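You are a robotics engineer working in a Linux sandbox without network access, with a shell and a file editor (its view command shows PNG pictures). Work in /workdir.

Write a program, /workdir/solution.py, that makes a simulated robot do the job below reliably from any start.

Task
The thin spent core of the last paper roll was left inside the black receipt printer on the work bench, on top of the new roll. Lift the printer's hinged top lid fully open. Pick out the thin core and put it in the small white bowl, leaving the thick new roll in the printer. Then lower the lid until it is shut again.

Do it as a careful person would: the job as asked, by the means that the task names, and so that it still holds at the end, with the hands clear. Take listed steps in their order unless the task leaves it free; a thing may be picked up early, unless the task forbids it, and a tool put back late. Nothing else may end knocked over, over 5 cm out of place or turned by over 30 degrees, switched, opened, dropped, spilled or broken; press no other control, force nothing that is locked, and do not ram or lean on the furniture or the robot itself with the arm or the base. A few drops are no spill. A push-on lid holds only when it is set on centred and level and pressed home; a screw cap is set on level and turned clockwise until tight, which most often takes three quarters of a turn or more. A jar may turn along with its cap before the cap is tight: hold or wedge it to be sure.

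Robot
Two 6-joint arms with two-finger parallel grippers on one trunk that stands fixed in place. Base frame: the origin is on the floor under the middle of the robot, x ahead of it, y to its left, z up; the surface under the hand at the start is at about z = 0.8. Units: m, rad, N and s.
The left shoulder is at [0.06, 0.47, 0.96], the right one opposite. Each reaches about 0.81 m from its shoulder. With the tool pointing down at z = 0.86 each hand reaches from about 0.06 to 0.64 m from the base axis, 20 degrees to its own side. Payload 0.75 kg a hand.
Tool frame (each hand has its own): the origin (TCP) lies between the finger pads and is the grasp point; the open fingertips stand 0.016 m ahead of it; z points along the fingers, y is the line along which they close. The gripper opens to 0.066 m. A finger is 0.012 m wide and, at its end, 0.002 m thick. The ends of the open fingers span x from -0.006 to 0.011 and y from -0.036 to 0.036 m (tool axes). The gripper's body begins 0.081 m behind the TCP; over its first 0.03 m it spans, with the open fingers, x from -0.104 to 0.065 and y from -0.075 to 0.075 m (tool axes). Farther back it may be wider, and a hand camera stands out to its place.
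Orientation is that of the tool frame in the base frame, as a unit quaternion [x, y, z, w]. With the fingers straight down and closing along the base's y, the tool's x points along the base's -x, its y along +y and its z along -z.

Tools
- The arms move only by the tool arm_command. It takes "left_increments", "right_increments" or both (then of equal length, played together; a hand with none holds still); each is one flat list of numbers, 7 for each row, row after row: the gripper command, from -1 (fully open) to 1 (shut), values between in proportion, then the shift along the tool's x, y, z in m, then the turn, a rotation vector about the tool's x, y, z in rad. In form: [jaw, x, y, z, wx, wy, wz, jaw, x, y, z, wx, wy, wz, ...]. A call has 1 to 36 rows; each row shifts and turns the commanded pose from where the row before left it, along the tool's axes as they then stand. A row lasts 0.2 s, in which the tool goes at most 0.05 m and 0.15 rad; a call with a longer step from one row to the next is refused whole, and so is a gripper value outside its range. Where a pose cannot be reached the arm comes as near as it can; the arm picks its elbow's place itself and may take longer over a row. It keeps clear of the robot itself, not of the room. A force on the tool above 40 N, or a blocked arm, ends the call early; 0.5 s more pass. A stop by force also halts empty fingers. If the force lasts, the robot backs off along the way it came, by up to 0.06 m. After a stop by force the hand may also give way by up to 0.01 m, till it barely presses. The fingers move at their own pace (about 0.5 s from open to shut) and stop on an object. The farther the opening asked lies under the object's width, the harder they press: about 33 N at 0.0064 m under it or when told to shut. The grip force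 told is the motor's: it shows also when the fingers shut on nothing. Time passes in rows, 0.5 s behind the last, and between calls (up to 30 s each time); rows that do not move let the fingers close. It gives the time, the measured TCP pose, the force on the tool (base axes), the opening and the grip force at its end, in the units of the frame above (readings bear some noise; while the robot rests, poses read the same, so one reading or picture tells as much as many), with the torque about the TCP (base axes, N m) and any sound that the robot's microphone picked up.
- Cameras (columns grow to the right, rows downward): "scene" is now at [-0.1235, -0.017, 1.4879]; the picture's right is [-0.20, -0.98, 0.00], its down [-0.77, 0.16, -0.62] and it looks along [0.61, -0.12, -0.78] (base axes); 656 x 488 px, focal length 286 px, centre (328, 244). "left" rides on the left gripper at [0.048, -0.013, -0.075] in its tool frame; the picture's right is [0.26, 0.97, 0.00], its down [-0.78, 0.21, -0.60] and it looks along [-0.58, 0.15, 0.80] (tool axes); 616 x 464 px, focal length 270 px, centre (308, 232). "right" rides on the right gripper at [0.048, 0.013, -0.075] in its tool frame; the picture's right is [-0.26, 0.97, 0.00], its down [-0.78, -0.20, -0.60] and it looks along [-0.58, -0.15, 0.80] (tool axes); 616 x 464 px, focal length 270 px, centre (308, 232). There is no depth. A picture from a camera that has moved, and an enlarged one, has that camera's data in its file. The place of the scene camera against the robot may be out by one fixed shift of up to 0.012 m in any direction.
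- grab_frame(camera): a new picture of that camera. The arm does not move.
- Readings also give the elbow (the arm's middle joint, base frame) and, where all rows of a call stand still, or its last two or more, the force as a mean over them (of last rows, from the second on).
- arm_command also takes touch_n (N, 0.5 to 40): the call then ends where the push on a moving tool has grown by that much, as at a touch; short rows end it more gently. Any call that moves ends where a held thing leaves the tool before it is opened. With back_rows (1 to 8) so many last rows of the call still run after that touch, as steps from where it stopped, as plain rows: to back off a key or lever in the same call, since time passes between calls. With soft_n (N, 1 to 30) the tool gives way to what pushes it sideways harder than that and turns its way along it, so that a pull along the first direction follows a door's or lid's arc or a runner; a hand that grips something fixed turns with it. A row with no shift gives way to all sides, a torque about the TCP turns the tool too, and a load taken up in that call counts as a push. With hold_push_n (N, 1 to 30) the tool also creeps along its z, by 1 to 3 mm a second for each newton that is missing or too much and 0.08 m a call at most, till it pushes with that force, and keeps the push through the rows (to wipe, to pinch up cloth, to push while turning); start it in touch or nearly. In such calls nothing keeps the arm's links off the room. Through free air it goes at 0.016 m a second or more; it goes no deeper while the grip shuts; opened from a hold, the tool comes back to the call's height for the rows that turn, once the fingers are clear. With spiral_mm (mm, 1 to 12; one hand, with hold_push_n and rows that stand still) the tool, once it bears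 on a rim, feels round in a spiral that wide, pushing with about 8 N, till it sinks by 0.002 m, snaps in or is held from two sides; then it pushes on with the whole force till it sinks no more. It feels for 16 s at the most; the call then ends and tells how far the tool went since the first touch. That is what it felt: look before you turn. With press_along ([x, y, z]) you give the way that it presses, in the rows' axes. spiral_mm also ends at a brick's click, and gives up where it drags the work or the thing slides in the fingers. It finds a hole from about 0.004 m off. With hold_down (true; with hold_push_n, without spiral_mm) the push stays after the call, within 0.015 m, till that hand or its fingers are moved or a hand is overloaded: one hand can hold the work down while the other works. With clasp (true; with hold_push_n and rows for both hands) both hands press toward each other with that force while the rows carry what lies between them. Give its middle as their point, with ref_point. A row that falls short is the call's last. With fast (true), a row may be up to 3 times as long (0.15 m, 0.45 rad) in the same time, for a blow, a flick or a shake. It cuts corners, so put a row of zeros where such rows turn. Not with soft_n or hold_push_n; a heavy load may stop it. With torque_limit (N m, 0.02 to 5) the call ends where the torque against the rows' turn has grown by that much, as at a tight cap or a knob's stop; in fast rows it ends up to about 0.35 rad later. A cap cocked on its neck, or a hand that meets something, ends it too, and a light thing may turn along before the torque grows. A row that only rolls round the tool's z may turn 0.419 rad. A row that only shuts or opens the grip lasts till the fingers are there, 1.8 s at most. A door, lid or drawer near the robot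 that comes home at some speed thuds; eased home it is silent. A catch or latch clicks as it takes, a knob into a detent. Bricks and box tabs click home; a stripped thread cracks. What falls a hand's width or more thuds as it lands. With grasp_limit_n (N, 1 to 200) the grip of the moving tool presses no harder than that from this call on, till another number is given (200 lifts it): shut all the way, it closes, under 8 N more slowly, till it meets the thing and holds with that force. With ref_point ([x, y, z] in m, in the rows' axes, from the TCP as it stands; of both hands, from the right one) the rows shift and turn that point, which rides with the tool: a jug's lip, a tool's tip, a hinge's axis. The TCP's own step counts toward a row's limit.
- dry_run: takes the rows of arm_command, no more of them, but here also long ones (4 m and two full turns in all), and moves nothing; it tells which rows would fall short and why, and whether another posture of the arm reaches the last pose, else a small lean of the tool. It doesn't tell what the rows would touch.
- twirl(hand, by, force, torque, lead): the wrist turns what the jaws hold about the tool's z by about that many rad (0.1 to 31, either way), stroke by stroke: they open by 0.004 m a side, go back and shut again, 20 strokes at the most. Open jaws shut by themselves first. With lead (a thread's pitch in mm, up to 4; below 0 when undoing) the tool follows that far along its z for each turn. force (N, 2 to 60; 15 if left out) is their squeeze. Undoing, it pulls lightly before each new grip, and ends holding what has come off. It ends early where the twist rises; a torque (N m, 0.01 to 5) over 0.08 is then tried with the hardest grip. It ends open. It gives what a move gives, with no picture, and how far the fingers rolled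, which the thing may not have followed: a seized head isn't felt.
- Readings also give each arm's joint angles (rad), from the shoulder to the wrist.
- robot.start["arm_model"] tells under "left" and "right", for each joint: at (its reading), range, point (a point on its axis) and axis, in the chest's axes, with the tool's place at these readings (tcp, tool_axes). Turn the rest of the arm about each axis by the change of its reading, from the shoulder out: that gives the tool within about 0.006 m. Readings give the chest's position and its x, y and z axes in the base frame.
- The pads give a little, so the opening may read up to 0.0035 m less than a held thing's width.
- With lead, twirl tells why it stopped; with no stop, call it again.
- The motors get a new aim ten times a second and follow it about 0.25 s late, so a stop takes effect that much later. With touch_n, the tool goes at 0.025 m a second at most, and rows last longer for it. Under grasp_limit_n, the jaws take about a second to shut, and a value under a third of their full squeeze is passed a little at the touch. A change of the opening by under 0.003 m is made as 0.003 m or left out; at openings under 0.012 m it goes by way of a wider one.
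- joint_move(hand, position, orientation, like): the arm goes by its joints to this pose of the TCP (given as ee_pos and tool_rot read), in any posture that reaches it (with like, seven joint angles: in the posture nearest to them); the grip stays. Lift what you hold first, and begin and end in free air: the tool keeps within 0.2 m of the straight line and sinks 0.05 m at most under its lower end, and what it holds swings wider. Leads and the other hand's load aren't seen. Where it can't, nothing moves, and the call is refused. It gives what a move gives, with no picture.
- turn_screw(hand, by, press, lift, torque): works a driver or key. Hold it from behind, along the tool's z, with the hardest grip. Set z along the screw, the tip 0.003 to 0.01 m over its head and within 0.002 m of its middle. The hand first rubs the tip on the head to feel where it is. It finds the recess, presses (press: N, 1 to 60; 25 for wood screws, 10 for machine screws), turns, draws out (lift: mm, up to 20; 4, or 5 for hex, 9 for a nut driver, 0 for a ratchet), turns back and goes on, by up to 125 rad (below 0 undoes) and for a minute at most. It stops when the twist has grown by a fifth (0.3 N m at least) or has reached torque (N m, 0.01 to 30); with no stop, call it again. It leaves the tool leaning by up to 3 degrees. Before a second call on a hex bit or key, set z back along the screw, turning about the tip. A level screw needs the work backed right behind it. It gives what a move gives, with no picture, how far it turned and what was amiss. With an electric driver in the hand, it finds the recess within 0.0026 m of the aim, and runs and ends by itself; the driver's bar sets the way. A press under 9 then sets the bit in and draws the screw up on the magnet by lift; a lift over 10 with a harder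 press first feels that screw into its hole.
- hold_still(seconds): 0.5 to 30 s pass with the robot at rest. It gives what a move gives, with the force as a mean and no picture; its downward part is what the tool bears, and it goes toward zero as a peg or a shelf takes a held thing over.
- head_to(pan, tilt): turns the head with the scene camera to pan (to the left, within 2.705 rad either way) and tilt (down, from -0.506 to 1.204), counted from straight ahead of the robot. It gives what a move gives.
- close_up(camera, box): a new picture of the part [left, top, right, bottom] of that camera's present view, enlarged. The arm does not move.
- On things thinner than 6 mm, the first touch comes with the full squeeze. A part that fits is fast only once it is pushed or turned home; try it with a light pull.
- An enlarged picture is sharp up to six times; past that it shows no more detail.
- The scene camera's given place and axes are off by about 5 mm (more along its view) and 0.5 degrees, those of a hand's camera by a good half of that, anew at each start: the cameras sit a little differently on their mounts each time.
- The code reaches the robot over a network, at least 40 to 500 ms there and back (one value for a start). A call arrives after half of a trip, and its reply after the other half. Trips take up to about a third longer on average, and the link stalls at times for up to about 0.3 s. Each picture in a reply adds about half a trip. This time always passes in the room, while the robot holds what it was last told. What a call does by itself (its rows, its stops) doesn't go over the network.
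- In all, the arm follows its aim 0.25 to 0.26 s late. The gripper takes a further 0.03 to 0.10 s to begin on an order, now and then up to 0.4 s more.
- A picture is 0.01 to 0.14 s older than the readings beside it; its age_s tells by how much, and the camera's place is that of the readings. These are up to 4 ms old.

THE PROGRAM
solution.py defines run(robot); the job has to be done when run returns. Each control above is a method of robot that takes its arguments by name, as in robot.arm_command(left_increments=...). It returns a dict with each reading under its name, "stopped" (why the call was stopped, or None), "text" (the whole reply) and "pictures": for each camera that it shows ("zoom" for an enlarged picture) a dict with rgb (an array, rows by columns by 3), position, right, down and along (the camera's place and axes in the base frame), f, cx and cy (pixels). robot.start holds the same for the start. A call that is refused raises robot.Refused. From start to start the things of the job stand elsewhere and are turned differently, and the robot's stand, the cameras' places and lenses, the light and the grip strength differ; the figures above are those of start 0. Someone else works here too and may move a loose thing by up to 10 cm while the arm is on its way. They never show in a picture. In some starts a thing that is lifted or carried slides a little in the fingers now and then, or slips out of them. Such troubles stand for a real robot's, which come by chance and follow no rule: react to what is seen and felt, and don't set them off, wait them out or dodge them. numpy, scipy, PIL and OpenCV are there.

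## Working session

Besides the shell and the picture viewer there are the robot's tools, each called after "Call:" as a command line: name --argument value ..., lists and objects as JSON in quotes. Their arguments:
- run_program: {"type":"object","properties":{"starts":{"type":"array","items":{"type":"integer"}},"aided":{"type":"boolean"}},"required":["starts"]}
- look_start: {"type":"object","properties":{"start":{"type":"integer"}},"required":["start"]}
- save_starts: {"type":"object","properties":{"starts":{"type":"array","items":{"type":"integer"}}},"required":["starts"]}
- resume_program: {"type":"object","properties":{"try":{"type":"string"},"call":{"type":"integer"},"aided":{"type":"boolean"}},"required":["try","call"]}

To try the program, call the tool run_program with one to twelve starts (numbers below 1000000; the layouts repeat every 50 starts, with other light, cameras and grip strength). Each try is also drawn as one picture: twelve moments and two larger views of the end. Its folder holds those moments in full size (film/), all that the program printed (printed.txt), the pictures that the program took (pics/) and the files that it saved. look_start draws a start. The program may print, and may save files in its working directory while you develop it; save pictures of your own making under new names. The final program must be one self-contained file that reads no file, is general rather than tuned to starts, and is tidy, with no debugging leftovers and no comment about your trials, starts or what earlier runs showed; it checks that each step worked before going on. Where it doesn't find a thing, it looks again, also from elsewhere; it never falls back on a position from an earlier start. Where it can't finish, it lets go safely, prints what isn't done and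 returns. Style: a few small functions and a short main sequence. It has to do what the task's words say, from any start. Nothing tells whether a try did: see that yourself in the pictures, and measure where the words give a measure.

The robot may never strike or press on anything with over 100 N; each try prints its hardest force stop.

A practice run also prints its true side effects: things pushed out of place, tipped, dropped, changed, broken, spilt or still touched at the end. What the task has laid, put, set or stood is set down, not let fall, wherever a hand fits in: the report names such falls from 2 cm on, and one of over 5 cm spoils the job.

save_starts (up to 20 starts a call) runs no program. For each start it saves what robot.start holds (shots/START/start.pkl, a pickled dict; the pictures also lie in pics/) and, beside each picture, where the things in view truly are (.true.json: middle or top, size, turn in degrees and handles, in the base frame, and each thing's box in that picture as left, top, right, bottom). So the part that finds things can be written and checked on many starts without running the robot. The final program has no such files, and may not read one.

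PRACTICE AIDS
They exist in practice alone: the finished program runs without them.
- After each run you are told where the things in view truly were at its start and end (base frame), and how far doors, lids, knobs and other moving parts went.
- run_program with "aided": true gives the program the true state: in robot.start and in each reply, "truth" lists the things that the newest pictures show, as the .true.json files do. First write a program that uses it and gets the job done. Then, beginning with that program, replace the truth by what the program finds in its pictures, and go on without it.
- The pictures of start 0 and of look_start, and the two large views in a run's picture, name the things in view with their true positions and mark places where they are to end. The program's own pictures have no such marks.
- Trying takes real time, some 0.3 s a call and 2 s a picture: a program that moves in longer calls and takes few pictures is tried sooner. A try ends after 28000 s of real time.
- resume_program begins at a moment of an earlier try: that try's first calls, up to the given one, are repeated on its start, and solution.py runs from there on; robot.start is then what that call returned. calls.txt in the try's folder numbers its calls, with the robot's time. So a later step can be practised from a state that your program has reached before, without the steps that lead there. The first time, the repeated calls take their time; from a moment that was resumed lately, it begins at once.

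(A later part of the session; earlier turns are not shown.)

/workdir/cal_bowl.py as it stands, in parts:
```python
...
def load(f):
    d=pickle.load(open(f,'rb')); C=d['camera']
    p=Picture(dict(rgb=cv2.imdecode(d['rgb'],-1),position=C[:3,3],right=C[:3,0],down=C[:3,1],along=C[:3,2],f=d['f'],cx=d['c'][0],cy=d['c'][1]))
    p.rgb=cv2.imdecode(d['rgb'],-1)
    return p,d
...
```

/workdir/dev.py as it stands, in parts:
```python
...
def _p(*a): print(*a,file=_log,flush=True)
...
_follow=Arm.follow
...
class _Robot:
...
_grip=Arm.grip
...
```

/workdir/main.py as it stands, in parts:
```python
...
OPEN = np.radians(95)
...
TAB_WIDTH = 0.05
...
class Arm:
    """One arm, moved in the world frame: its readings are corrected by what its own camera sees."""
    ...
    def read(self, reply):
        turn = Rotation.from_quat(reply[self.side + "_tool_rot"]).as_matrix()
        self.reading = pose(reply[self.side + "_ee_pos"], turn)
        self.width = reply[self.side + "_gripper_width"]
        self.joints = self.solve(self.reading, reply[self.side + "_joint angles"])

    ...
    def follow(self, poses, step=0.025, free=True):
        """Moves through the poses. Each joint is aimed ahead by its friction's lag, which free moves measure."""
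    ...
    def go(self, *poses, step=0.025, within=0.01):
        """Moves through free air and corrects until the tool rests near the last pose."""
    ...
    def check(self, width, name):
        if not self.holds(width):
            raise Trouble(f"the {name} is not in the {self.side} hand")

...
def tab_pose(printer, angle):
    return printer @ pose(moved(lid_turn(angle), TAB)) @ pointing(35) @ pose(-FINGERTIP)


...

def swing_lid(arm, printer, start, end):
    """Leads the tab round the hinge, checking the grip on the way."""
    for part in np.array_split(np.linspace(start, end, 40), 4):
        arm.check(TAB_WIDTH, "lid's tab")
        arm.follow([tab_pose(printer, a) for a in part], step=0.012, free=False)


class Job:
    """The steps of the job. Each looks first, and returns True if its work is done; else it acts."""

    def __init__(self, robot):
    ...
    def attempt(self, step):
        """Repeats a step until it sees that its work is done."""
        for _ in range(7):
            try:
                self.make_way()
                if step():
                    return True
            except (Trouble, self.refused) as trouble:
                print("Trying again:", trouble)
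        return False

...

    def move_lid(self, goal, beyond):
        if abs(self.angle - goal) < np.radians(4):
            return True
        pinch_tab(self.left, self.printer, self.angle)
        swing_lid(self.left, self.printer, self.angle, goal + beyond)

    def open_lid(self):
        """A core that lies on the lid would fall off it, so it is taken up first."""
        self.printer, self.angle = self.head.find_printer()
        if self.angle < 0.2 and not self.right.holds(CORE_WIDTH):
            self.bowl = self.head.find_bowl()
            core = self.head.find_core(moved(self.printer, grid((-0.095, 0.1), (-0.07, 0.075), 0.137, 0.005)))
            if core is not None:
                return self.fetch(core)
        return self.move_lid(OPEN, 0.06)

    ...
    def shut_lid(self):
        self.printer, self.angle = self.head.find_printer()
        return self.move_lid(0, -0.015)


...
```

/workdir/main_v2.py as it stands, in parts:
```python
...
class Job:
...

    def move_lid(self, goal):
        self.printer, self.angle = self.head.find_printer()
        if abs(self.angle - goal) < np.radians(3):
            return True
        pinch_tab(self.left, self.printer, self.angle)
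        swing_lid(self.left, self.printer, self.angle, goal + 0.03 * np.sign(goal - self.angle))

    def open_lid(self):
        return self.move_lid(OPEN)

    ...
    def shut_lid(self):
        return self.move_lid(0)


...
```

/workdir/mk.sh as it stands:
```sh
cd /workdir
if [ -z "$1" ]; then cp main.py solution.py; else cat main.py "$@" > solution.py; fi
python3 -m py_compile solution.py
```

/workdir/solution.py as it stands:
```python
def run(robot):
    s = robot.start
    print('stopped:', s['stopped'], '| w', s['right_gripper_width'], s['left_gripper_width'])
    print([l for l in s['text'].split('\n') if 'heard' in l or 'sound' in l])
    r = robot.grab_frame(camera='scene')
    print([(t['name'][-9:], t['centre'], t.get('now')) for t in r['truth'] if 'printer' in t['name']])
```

```bash
cd /workdir && python3 - <<'E'
s=open('main.py').read()
s=s.replace('''def swing_lid(arm, printer, start, end):
    """Leads the tab round the hinge, checking the grip on the way."""
    for part in np.array_split(np.linspace(start, end, 40), 4):
        arm.check(TAB_WIDTH, "lid's tab")
        arm.follow([tab_pose(printer, a) for a in part], step=0.012, free=False)
''','''def swing_lid(arm, printer, start, end):
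    """Leads the tab round the hinge and onto the lid's stop, checking the grip on the way.
    A push on the open lid tips the printer, so it is eased off before the hand lets go."""
    opening = end > start
    for part in np.array_split(np.linspace(start, end + (0.06 if opening else -0.015), 40), 4):
        arm.check(TAB_WIDTH, "lid's tab")
        arm.follow([tab_pose(printer, a) for a in part], step=0.012, free=False)
    if opening:
        arm.follow([tab_pose(printer, end + 0.02)], step=0.002, free=False)
''')
s=s.replace('''    def move_lid(self, goal, beyond):''','''    def move_lid(self, goal):''')
s=s.replace("self.angle, goal + beyond)","self.angle, goal)")
s=s.replace("self.move_lid(OPEN, 0.06)","self.move_lid(OPEN)").replace("self.move_lid(0, -0.015)","self.move_lid(0)")
open('main.py','w').write(s)
E
cat > lidonly.py <<'E'
def run(robot):
    job = Job(_Robot(robot))
    job.attempt(job.open_lid)
E
cat > lidlog.sh <<'E'
for d in /workdir/runs/$1*; do echo "== $(basename $d)"; awk '/TRUE paper lid/{a=$NF} /TRUE pt printer/{p=$4 $5 $6} /swing_lid/{s=$0; sub(/.*err/,"err",s); sub(/rot.*F/,"F",s); sub(/q .*/,"",s); L[++n]=a" "p" "s} /moved in grip/{if(n){for(i=n-1;i<=n;i++)print "  swing",L[i]; print "  released",a,p,$0; n=0}} /find_printer \(/{if(a)print "  head",$NF,"true",a} /TROUBLE|STOPPED|TEXT/{print}' $d/dev.txt | sed 's/  */ /g'; done
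E
cat > watch2.py <<'E'
_follow3 = Arm.follow
def _follow4(self, poses, *a, **k):
    r = _follow(self, poses, *a, **k); f = _sys._getframe(1).f_code.co_name
    if f == 'swing_lid':
        self.robot.grab_frame(camera='scene')
        _p('l swing_lid err', ((self.tool-poses[-1])[:3,3]*1000).round(1), 'rot F', np.round(_T['r']['left_force']), 'q ')
    return r
Arm.follow = _follow4
def _grip4(self, *a):
    t = self.tool; _grip(self, *a); self.robot.grab_frame(camera='scene'); _p('   moved in grip', ((self.tool-t)[:3,3]*1000).round(1))
Arm.grip = _grip4
E
bash mk.sh dev.py watch2.py lidonly.py
```

```text
(no output)
```

Call:
run_program --starts '[34,84,102,31,37,122]' --aided true

```text
start 34: the program ran to its end; ended at 99 s after 85 calls; force stops 0; side effects: none; picture: runs/032_start34/film.png
truly, at the start (base frame, m): receipt printer paper lid middle [0.474, 0.2, 0.912], turned to -0.0 degrees (shut 0.0, open 95.0); spent roll core middle [0.4, 0.2, 0.94], turned -90.0 degrees; small bowl middle [0.266, -0.006, 0.821], turned 14.0 degrees; receipt printer middle [0.45, 0.2, 0.861], turned -90.0 degrees; leather strap middle [0.515, -0.5, 0.802], turned -92.0 degrees; ribbon bracelet middle [0.525, 0.44, 0.811], turned -90.0 degrees; leather strap middle [0.57, -0.48, 0.802], turned -90.0 degrees
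truly, at the end (base frame, m): receipt printer paper lid middle [0.559, 0.199, 0.972], turned to 93.4 degrees (shut 0.0, open 95.0); spent roll core middle [0.392, -0.002, 0.811], turned 0.0 degrees; small bowl middle [0.266, -0.006, 0.821], turned 14.0 degrees; ribbon bracelet middle [0.525, 0.44, 0.811], turned -90.0 degrees; leather strap middle [0.515, -0.5, 0.802], turned -92.0 degrees; receipt printer middle [0.449, 0.2, 0.861], turned -91.0 degrees; till roll middle [0.465, 0.204, 0.846], turned -91.0 degrees; leather strap middle [0.57, -0.48, 0.802], turned -90.0 degrees; corded bracelet middle [0.55, -0.29, 0.808], turned -90.0 degrees; sponge middle [0.55, 0.6, 0.816]; box lid middle [0.642, 0.41, 0.832], turned -86.0 degrees
truly, parts that move: receipt printer paper lid turns from 0 (shut) to 95 (open) degrees: -0 at the start, -0 to 95 on the way, 93.4 at the end; brown fob key ring turns from -120 (shut) to 120 (open) degrees: -0.1 at the start, -0.1 to -0.1 on the way, -0.1 at the end; teal fob key ring turns from -120 (shut) to 120 (open) degrees: -0.1 at the start, -0.1 to -0.1 on the way, -0.1 at the end

start 84: the program ran to its end; ended at 123 s after 82 calls; force stops 0; side effects: none; picture: runs/032_start84/film.png
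truly, at the start (base frame, m): receipt printer paper lid middle [0.474, 0.2, 0.912], turned to -0.0 degrees (shut 0.0, open 95.0); spent roll core middle [0.4, 0.2, 0.94], turned -90.0 degrees; small bowl middle [0.266, -0.006, 0.821], turned 14.0 degrees; receipt printer middle [0.45, 0.2, 0.861], turned -90.0 degrees; leather strap middle [0.515, -0.5, 0.802], turned -92.0 degrees; ribbon bracelet middle [0.525, 0.44, 0.811], turned -90.0 degrees; leather strap middle [0.57, -0.48, 0.802], turned -90.0 degrees
truly, at the end (base frame, m): receipt printer paper lid middle [0.561, 0.199, 0.972], turned to 94.8 degrees (shut 0.0, open 95.0); spent roll core middle [0.371, 0.038, 0.811], turned 1.0 degrees; small bowl middle [0.266, -0.006, 0.821], turned 14.0 degrees; ribbon bracelet middle [0.525, 0.44, 0.811], turned -90.0 degrees; receipt printer middle [0.449, 0.201, 0.861], turned -91.0 degrees; leather strap middle [0.515, -0.5, 0.802], turned -92.0 degrees; till roll middle [0.465, 0.204, 0.846], turned -91.0 degrees; leather strap middle [0.57, -0.48, 0.802], turned -90.0 degrees; sponge middle [0.55, 0.6, 0.816]; corded bracelet middle [0.55, -0.29, 0.808], turned -90.0 degrees; box lid middle [0.642, 0.41, 0.832], turned -86.0 degrees
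truly, parts that move: receipt printer paper lid turns from 0 (shut) to 95 (open) degrees: -0 at the start, -0 to 95 on the way, 94.8 at the end; brown fob key ring turns from -120 (shut) to 120 (open) degrees: -0.1 at the start, -0.1 to -0.1 on the way, -0.1 at the end; teal fob key ring turns from -120 (shut) to 120 (open) degrees: -0.1 at the start, -0.1 to -0.1 on the way, -0.1 at the end; teal fob rivet slides from 0 (shut) to 3 (open) mm: 0 at the start, 0 to 0 on the way, 0 at the end

start 102: the program ran to its end; ended at 109 s after 86 calls; force stops 0; side effects: none; picture: runs/032_start102/film.png
truly, at the start (base frame, m): receipt printer paper lid middle [0.524, 0.2, 0.912], turned to -0.0 degrees (shut 0.0, open 95.0); spent roll core middle [0.45, 0.2, 0.94], turned -90.0 degrees; small bowl middle [0.408, -0.119, 0.821], turned -19.0 degrees; receipt printer middle [0.5, 0.2, 0.861], turned -90.0 degrees; leather strap middle [0.565, -0.5, 0.802], turned -92.0 degrees
truly, at the end (base frame, m): receipt printer paper lid middle [0.608, 0.2, 0.973], turned to 91.9 degrees (shut 0.0, open 95.0); spent roll core middle [0.388, 0.017, 0.811], turned 3.0 degrees; small bowl middle [0.408, -0.119, 0.821], turned -19.0 degrees; receipt printer middle [0.5, 0.2, 0.861], turned -90.0 degrees; till roll middle [0.516, 0.203, 0.846], turned -90.0 degrees; ribbon bracelet middle [0.575, 0.44, 0.811], turned -90.0 degrees; leather strap middle [0.565, -0.5, 0.802], turned -92.0 degrees; leather strap middle [0.62, -0.48, 0.802], turned -90.0 degrees
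truly, parts that move: receipt printer paper lid turns from 0 (shut) to 95 (open) degrees: -0 at the start, -0 to 93.4 on the way, 91.9 at the end; tag drawer slides from 0 (shut) to 320 (open) mm: 0 at the start, 0 to 0 on the way, 0 at the end; teal fob key ring turns from -120 (shut) to 120 (open) degrees: -0.1 at the start, -0.1 to -0.1 on the way, -0.1 at the end; strap drawer slides from 0 (shut) to 320 (open) mm: 0 at the start, 0 to 0 on the way, 0 at the end; brown fob key ring turns from -120 (shut) to 120 (open) degrees: -0.1 at the start, -0.1 to -0.1 on the way, -0.1 at the end; brown fob rivet slides from 0 (shut) to 3 (open) mm: 0 at the start, 0 to 0 on the way, 0 at the end; teal fob rivet slides from 0 (shut) to 3 (open) mm: 0 at the start, 0 to 0 on the way, 0 at the end

start 31: the program ran to its end; ended at 89 s after 68 calls; force stops 0; side effects: spent roll is still touched; picture: runs/032_start31/film.png
truly, at the start (base frame, m): receipt printer paper lid middle [0.474, 0.15, 0.912], turned to -0.0 degrees (shut 0.0, open 95.0); spent roll core middle [0.4, 0.15, 0.94], turned -90.0 degrees; small bowl middle [0.361, -0.019, 0.821], turned -20.0 degrees; receipt printer middle [0.45, 0.15, 0.861], turned -90.0 degrees; leather strap middle [0.515, -0.55, 0.802], turned -92.0 degrees
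truly, at the end (base frame, m): receipt printer paper lid middle [0.561, 0.151, 0.972], turned to 93.8 degrees (shut 0.0, open 95.0); spent roll core middle [0.371, -0.251, 0.84], turned -90.0 degrees; small bowl middle [0.361, -0.019, 0.821], turned -20.0 degrees; corded bracelet middle [0.55, -0.34, 0.808], turned -90.0 degrees; leather key fob middle [0.55, -0.159, 0.803], turned -90.0 degrees; brown fob rivet middle [0.55, -0.145, 0.81], slid to 0.0 (shut 0.0, open 0.003); brown fob key ring middle [0.55, -0.118, 0.803], turned to -0.1 degrees (shut -120.0, open 120.0); ribbon bracelet middle [0.625, -0.25, 0.812], turned -90.0 degrees; leather key fob middle [0.615, -0.159, 0.803], turned -90.0 degrees; teal fob rivet middle [0.615, -0.145, 0.81], slid to 0.0 (shut 0.0, open 0.003); teal fob key ring middle [0.615, -0.118, 0.803], turned to -0.1 degrees (shut -120.0, open 120.0); care card middle [0.535, -0.022, 0.801], turned -90.0 degrees; leather strap middle [0.515, -0.55, 0.802], turned -92.0 degrees; ink pad middle [0.69, -0.05, 0.808], turned -90.0 degrees; ribbon bracelet middle [0.525, 0.39, 0.811], turned -90.0 degrees; felt dauber middle [0.74, -0.175, 0.825], turned -90.0 degrees
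truly, parts that move: receipt printer paper lid turns from 0 (shut) to 95 (open) degrees: -0 at the start, -0 to 95 on the way, 93.8 at the end; press ram slides from 0 (shut) to 30 (open) mm: 0 at the start, 0 to 0 on the way, 0 at the end; burnishing wheel turns from 0 (shut) to 360 (open) degrees: -0 at the start, -0 to -0 on the way, -0 at the end; brown fob rivet slides from 0 (shut) to 3 (open) mm: 0 at the start, 0 to 0 on the way, 0 at the end; brown fob key ring turns from -120 (shut) to 120 (open) degrees: -0.1 at the start, -0.1 to -0.1 on the way, -0.1 at the end; teal fob rivet slides from 0 (shut) to 3 (open) mm: 0 at the start, 0 to 0 on the way, 0 at the end; teal fob key ring turns from -120 (shut) to 120 (open) degrees: -0.1 at the start, -0.1 to -0.1 on the way, -0.1 at the end

start 37: the program ran to its end; ended at 107 s after 89 calls; force stops 0; side effects: none; picture: runs/032_start37/film.png
truly, at the start (base frame, m): receipt printer paper lid middle [0.524, 0.2, 0.912], turned to -0.0 degrees (shut 0.0, open 95.0); spent roll core middle [0.45, 0.2, 0.94], turned -90.0 degrees; small bowl middle [0.379, 0.008, 0.821], turned -69.0 degrees; receipt printer middle [0.5, 0.2, 0.861], turned -90.0 degrees; leather strap middle [0.565, -0.5, 0.802], turned -92.0 degrees
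truly, at the end (base frame, m): receipt printer paper lid middle [0.609, 0.2, 0.972], turned to 93.1 degrees (shut 0.0, open 95.0); spent roll core middle [0.309, -0.083, 0.811], turned 3.0 degrees; small bowl middle [0.379, 0.008, 0.821], turned -69.0 degrees; receipt printer middle [0.499, 0.2, 0.861], turned -90.0 degrees; leather strap middle [0.565, -0.5, 0.802], turned -92.0 degrees; ribbon bracelet middle [0.575, 0.44, 0.811], turned -90.0 degrees; till roll middle [0.515, 0.204, 0.846], turned -90.0 degrees; leather strap middle [0.62, -0.48, 0.802], turned -90.0 degrees
truly, parts that move: receipt printer paper lid turns from 0 (shut) to 95 (open) degrees: -0 at the start, -0 to 94.8 on the way, 93.1 at the end; tag drawer slides from 0 (shut) to 320 (open) mm: 0 at the start, 0 to 0 on the way, 0 at the end; teal fob key ring turns from -120 (shut) to 120 (open) degrees: -0.1 at the start, -0.1 to -0.1 on the way, -0.1 at the end; strap drawer slides from 0 (shut) to 320 (open) mm: 0 at the start, 0 to 0 on the way, 0 at the end; brown fob key ring turns from -120 (shut) to 120 (open) degrees: -0.1 at the start, -0.1 to -0.1 on the way, -0.1 at the end; brown fob rivet slides from 0 (shut) to 3 (open) mm: 0 at the start, 0 to 0 on the way, 0 at the end; teal fob rivet slides from 0 (shut) to 3 (open) mm: 0 at the start, 0 to 0 on the way, 0 at the end

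start 122: the program ran to its end; ended at 105 s after 87 calls; force stops 0; side effects: none; picture: runs/032_start122/film.png
truly, at the start (base frame, m): receipt printer paper lid middle [0.524, 0.15, 0.912], turned to -0.0 degrees (shut 0.0, open 95.0); spent roll core middle [0.45, 0.15, 0.94], turned -90.0 degrees; small bowl middle [0.353, -0.008, 0.821], turned 21.0 degrees; receipt printer middle [0.5, 0.15, 0.861], turned -90.0 degrees; leather strap middle [0.565, -0.55, 0.802], turned -92.0 degrees
truly, at the end (base frame, m): receipt printer paper lid middle [0.613, 0.15, 0.972], turned to 95.0 degrees (shut 0.0, open 95.0); spent roll core middle [0.458, -0.046, 0.811], turned 0.0 degrees; small bowl middle [0.353, -0.008, 0.821], turned 21.0 degrees; ribbon bracelet middle [0.575, 0.39, 0.811], turned -90.0 degrees; leather strap middle [0.565, -0.55, 0.802], turned -92.0 degrees; receipt printer middle [0.502, 0.152, 0.861], turned -91.0 degrees; corded bracelet middle [0.6, -0.34, 0.808], turned -90.0 degrees; till roll middle [0.518, 0.155, 0.846], turned -91.0 degrees; sponge middle [0.6, 0.55, 0.816]; leather strap middle [0.62, -0.53, 0.802], turned -90.0 degrees
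truly, parts that move: receipt printer paper lid turns from 0 (shut) to 95 (open) degrees: -0 at the start, -0 to 95 on the way, 95 at the end; tag drawer slides from 0 (shut) to 320 (open) mm: 0 at the start, 0 to 0 on the way, 0 at the end; brown fob key ring turns from -120 (shut) to 120 (open) degrees: -0.1 at the start, -0.1 to -0.1 on the way, -0.1 at the end; teal fob key ring turns from -120 (shut) to 120 (open) degrees: -0.1 at the start, -0.1 to -0.1 on the way, -0.1 at the end; strap drawer slides from 0 (shut) to 320 (open) mm: 0 at the start, 0 to 0 on the way, 0 at the end; teal fob rivet slides from 0 (shut) to 3 (open) mm: 0 at the start, 0 to 0 on the way, 0 at the end
```

```bash
cd /workdir && bash lidlog.sh 032
```

```text
== 032_start102
 swing ([0.5,0.2,0.861], err [ 0.2 0.3 11.9] F [-12. 8. 3.] 
 swing ([0.5,0.2,0.861], err [ 2.2 0.4 11.3] F [ 16. -10. 12.] 
 released ([0.5,0.2,0.861], moved in grip [-2.7 1.1 -6. ]
== 032_start122
 swing ([0.502,0.152,0.862], err [-2.7 -1. 0.2] F [-26. 17. -5.] 
 swing ([0.502,0.152,0.861], err [ 1.6 -0.5 -1.2] F [ 18. -14. 8.] 
 released ([0.502,0.152,0.861], moved in grip [-0.4 0.4 -0.8]
== 032_start31
 swing ([0.451,0.151,0.861], err [ 0.4 -0.3 9. ] F [-20. 14. 2.] 
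 swing ([0.451,0.151,0.861], err [ 2.1 -0.3 8.4] F [ 16. -14. 7.] 
 released ([0.451,0.151,0.861], moved in grip [-2.2 -0.3 -2.4]
== 032_start34
 swing ([0.45,0.2,0.863], err [-2.5 -5.1 4.1] F [-20. 8. -0.] 
 swing ([0.449,0.2,0.861], err [-4.1 -3.1 4.3] F [ 17. -17. 3.] 
 released ([0.449,0.2,0.861], moved in grip [2.5 6.3 0.1]
== 032_start37
 swing ([0.499,0.2,0.861], err [-0.1 0.7 9.7] F [-14. 8. 1.] 
 swing ([0.499,0.2,0.861], err [1.4 0.8 8.9] F [ 18. -12. 8.] 
 released ([0.499,0.2,0.861], moved in grip [-1.2 1.4 -4. ]
== 032_start84
 swing ([0.45,0.201,0.863], err [-1.3 -0.2 4. ] F [-20. 11. -0.] 
 swing ([0.449,0.201,0.861], err [0.3 0.2 2.9] F [ 17. -15. 3.] 
 released ([0.449,0.201,0.861], moved in grip [0.7 1.5 1.2]
```

```bash
cd /workdir && for d in runs/032_* runs/026_* runs/022_* runs/021_* runs/016_*; do [ -f $d/dev.txt ] && awk -v n=$(basename $d) '/TRUE +paper lid/{a=$NF} /  find_printer /{if(a>80)printf "%s head %s true %s d %.1f\n",n,$NF,a,$NF-a}' $d/dev.txt; done | uniq | awk '{print $0}' | sort -k7 -n | awk '{a[NR]=$0} END{for(i=1;i<=8;i++)print a[i]; print "... n=" NR; for(i=NR-5;i<=NR;i++)print a[i]}'; grep -h "find_printer (" runs/032_*/dev.txt | awk '$NF>50{print $NF}' | tr '\n' ' '
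```

```text
016_start69 head 93.5 true 94.9 d -1.4
016_start62 head 93.2 true 94.3 d -1.1
026_start34 head 92.0 true 93.1 d -1.1
026_start34 head 92.0 true 93.1 d -1.1
032_start34 head 92.3 true 93.4 d -1.1
032_start37 head 92.0 true 93.1 d -1.1
016_start57 head 94.0 true 95.0 d -1.0
026_start34 head 92.1 true 93.1 d -1.0
... n=64
022_start117 head 94.8 true 93.7 d 1.1
022_start115 head 94.3 true 93.1 d 1.2
022_start117 head 94.9 true 93.7 d 1.2
016_start59 head 94.6 true 93.3 d 1.3
016_start59 head 94.7 true 93.3 d 1.4
032_start122 head 96.6 true 95.0 d 1.6
92.7 96.6 94.3 92.3 92.0 94.6 
```

```bash
cd /workdir && python3 - <<'E'
import json,glob,numpy as np
from PIL import Image, ImageDraw
np.set_printoptions(precision=3,suppress=True)
for f in sorted(glob.glob('runs/024_start23/pics/1[0-4]*.json')):
    j=json.load(open(f)); print(f[-14:],np.array(j['position']),np.array(j['along']),round(j['f']))
fs=[f for f in sorted(glob.glob('runs/024_start23/pics/1[23]*.png')) if 'right' not in f and 'left' not in f][:4]
W=Image.new('RGB',(656*2,488*2))
for i,f in enumerate(fs):
    im=Image.open(f).convert('RGB'); im.thumbnail((656,488)); ImageDraw.Draw(im).text((5,5),f[-13:],fill=(255,0,0)); W.paste(im,((i%2)*656,(i//2)*488))
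W.save('v/a.png')
E
```

```text
101_right.json [0.237 0.004 0.921] [ 0.933 -0.155 -0.323] 270
104_right.json [0.271 0.018 0.92 ] [ 0.947 -0.158 -0.278] 270
107_right.json [0.325 0.018 0.894] [ 0.933 -0.156 -0.324] 270
109_right.json [0.345 0.016 0.871] [ 0.925 -0.163 -0.344] 270
117_right.json [0.346 0.015 0.895] [ 0.924 -0.166 -0.344] 270
122_scene.json [-0.119 -0.     1.492] [ 0.659 -0.001 -0.752] 301
/123_zoom.json [-0.119 -0.     1.492] [ 0.659 -0.001 -0.752] 1634
127_right.json [ 0.521 -0.26   0.931] [ 0.17   0.923 -0.346] 270
130_right.json [ 0.521 -0.259  0.937] [ 0.162  0.925 -0.343] 270
134_scene.json [-0.119 -0.     1.492] [ 0.659 -0.001 -0.752] 301
/135_zoom.json [-0.119 -0.     1.492] [ 0.659 -0.001 -0.752] 1634
139_right.json [ 0.475 -0.271  0.93 ] [ 0.15   0.929 -0.338] 270
141_right.json [ 0.475 -0.27   0.937] [ 0.152  0.931 -0.331] 270
145_right.json [ 0.472 -0.238  0.912] [ 0.14   0.946 -0.294] 270
147_right.json [ 0.47  -0.237  0.91 ] [ 0.137  0.949 -0.284] 270
```

View /workdir/v/a.png

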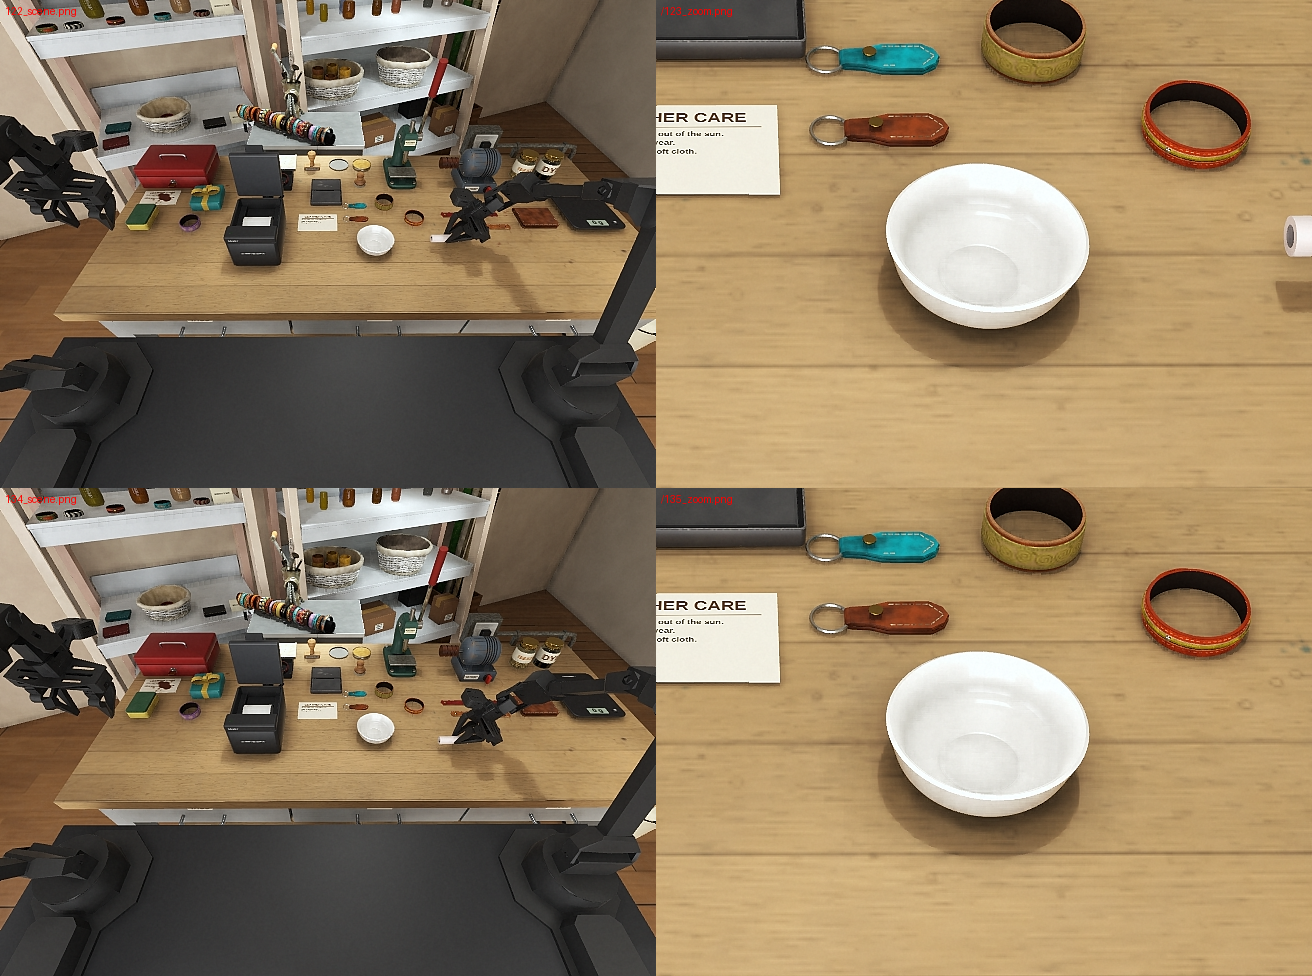

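```bash
cd /workdir && python3 - <<'E'
s=open('main.py').read()
s=s.replace("if abs(self.angle - goal) < np.radians(4):","if abs(self.angle - goal) < np.radians(5):")
s=s.replace("        for _ in range(7):\n            try:","        for _ in range(9):\n            try:")
open('main.py','w').write(s)
E
bash mk.sh && diff main_v7.py solution.py; md5sum solution.py
```

```text
615,616c615,618
<     """Leads the tab round the hinge, checking the grip on the way."""
<     for part in np.array_split(np.linspace(start, end, 40), 4):
---
>     """Leads the tab round the hinge and onto the lid's stop, checking the grip on the way.
>     A push on the open lid tips the printer, so it is eased off before the hand lets go."""
>     opening = end > start
>     for part in np.array_split(np.linspace(start, end + (0.06 if opening else -0.015), 40), 4):
618a621,622
>     if opening:
>         arm.follow([tab_pose(printer, end + 0.02)], step=0.002, free=False)
635c639
<         for _ in range(7):
---
>         for _ in range(9):
677,678c681,682
<     def move_lid(self, goal, beyond):
<         if abs(self.angle - goal) < np.radians(4):
---
>     def move_lid(self, goal):
>         if abs(self.angle - goal) < np.radians(5):
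681c685
<         swing_lid(self.left, self.printer, self.angle, goal + beyond)
---
>         swing_lid(self.left, self.printer, self.angle, goal)
691c695
<         return self.move_lid(OPEN, 0.06)
---
>         return self.move_lid(OPEN)
708c712
<         return self.move_lid(0, -0.015)
---
>         return self.move_lid(0)
cbf099a52958f2267156fb4e9ccb3b31  solution.py
```

Call:
run_program --starts '[34,134]'

```text
start 34: the program ran to its end; ended at 207 s after 157 calls; force stops 0; side effects: none; picture: runs/033_start34/film.png
truly, at the start (base frame, m): receipt printer paper lid middle [0.474, 0.2, 0.912], turned to -0.0 degrees (shut 0.0, open 95.0); spent roll core middle [0.4, 0.2, 0.94], turned -90.0 degrees; small bowl middle [0.266, -0.006, 0.821], turned 14.0 degrees; receipt printer middle [0.45, 0.2, 0.861], turned -90.0 degrees; leather strap middle [0.515, -0.5, 0.802], turned -92.0 degrees; ribbon bracelet middle [0.525, 0.44, 0.811], turned -90.0 degrees; leather strap middle [0.57, -0.48, 0.802], turned -90.0 degrees
truly, at the end (base frame, m): receipt printer paper lid middle [0.471, 0.202, 0.912], turned to -0.0 degrees (shut 0.0, open 95.0); spent roll core middle [0.267, -0.005, 0.828], turned 88.0 degrees; small bowl middle [0.266, -0.006, 0.821], turned 14.0 degrees; ribbon bracelet middle [0.525, 0.44, 0.811], turned -90.0 degrees; receipt printer middle [0.447, 0.203, 0.861], turned -91.0 degrees; leather strap middle [0.515, -0.5, 0.802], turned -92.0 degrees; sponge middle [0.55, 0.6, 0.816]; leather strap middle [0.57, -0.48, 0.802], turned -90.0 degrees; corded bracelet middle [0.55, -0.29, 0.808], turned -90.0 degrees; box lid middle [0.642, 0.41, 0.832], turned -86.0 degrees; gift box middle [0.642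, 0.41, 0.816], turned -86.0 degrees
truly, parts that move: receipt printer paper lid turns from 0 (shut) to 95 (open) degrees: -0 at the start, -0 to 95 on the way, -0 at the end; teal fob key ring turns from -120 (shut) to 120 (open) degrees: -0.1 at the start, -0.1 to -0.1 on the way, -0.1 at the end; brown fob key ring turns from -120 (shut) to 120 (open) degrees: -0.1 at the start, -0.1 to -0.1 on the way, -0.1 at the end; brown fob rivet slides from 0 (shut) to 3 (open) mm: 0 at the start, 0 to 0 on the way, 0 at the end
Done: the core is in the bowl and the lid is shut.

start 134: the program ran to its end; ended at 197 s after 145 calls; force stops 0; side effects: none; picture: runs/033_start134/film.png
truly, at the start (base frame, m): receipt printer paper lid middle [0.474, 0.2, 0.912], turned to -0.0 degrees (shut 0.0, open 95.0); spent roll core middle [0.4, 0.2, 0.94], turned -90.0 degrees; small bowl middle [0.266, -0.006, 0.821], turned 14.0 degrees; receipt printer middle [0.45, 0.2, 0.861], turned -90.0 degrees; leather strap middle [0.515, -0.5, 0.802], turned -92.0 degrees; leather strap middle [0.57, -0.48, 0.802], turned -90.0 degrees
truly, at the end (base frame, m): receipt printer paper lid middle [0.47, 0.202, 0.912], turned to -0.0 degrees (shut 0.0, open 95.0); spent roll core middle [0.266, -0.004, 0.828], turned 91.0 degrees; small bowl middle [0.266, -0.006, 0.821], turned 14.0 degrees; ribbon bracelet middle [0.525, 0.44, 0.811], turned -90.0 degrees; receipt printer middle [0.446, 0.203, 0.861], turned -90.0 degrees; leather strap middle [0.515, -0.5, 0.802], turned -92.0 degrees; leather strap middle [0.57, -0.48, 0.802], turned -90.0 degrees; corded bracelet middle [0.55, -0.29, 0.808], turned -90.0 degrees; sponge middle [0.55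, 0.6, 0.816]; box lid middle [0.642, 0.41, 0.832], turned -86.0 degrees; gift box middle [0.642, 0.41, 0.816], turned -86.0 degrees
truly, parts that move: receipt printer paper lid turns from 0 (shut) to 95 (open) degrees: -0 at the start, -0 to 95 on the way, -0 at the end; brown fob key ring turns from -120 (shut) to 120 (open) degrees: -0.1 at the start, -0.1 to -0.1 on the way, -0.1 at the end; teal fob key ring turns from -120 (shut) to 120 (open) degrees: -0.1 at the start, -0.1 to -0.1 on the way, -0.1 at the end; teal fob rivet slides from 0 (shut) to 3 (open) mm: 0 at the start, 0 to 0 on the way, 0 at the end; brown fob rivet slides from 0 (shut) to 3 (open) mm: 0 at the start, 0 to 0 on the way, 0 at the end
Done: the core is in the bowl and the lid is shut.
```

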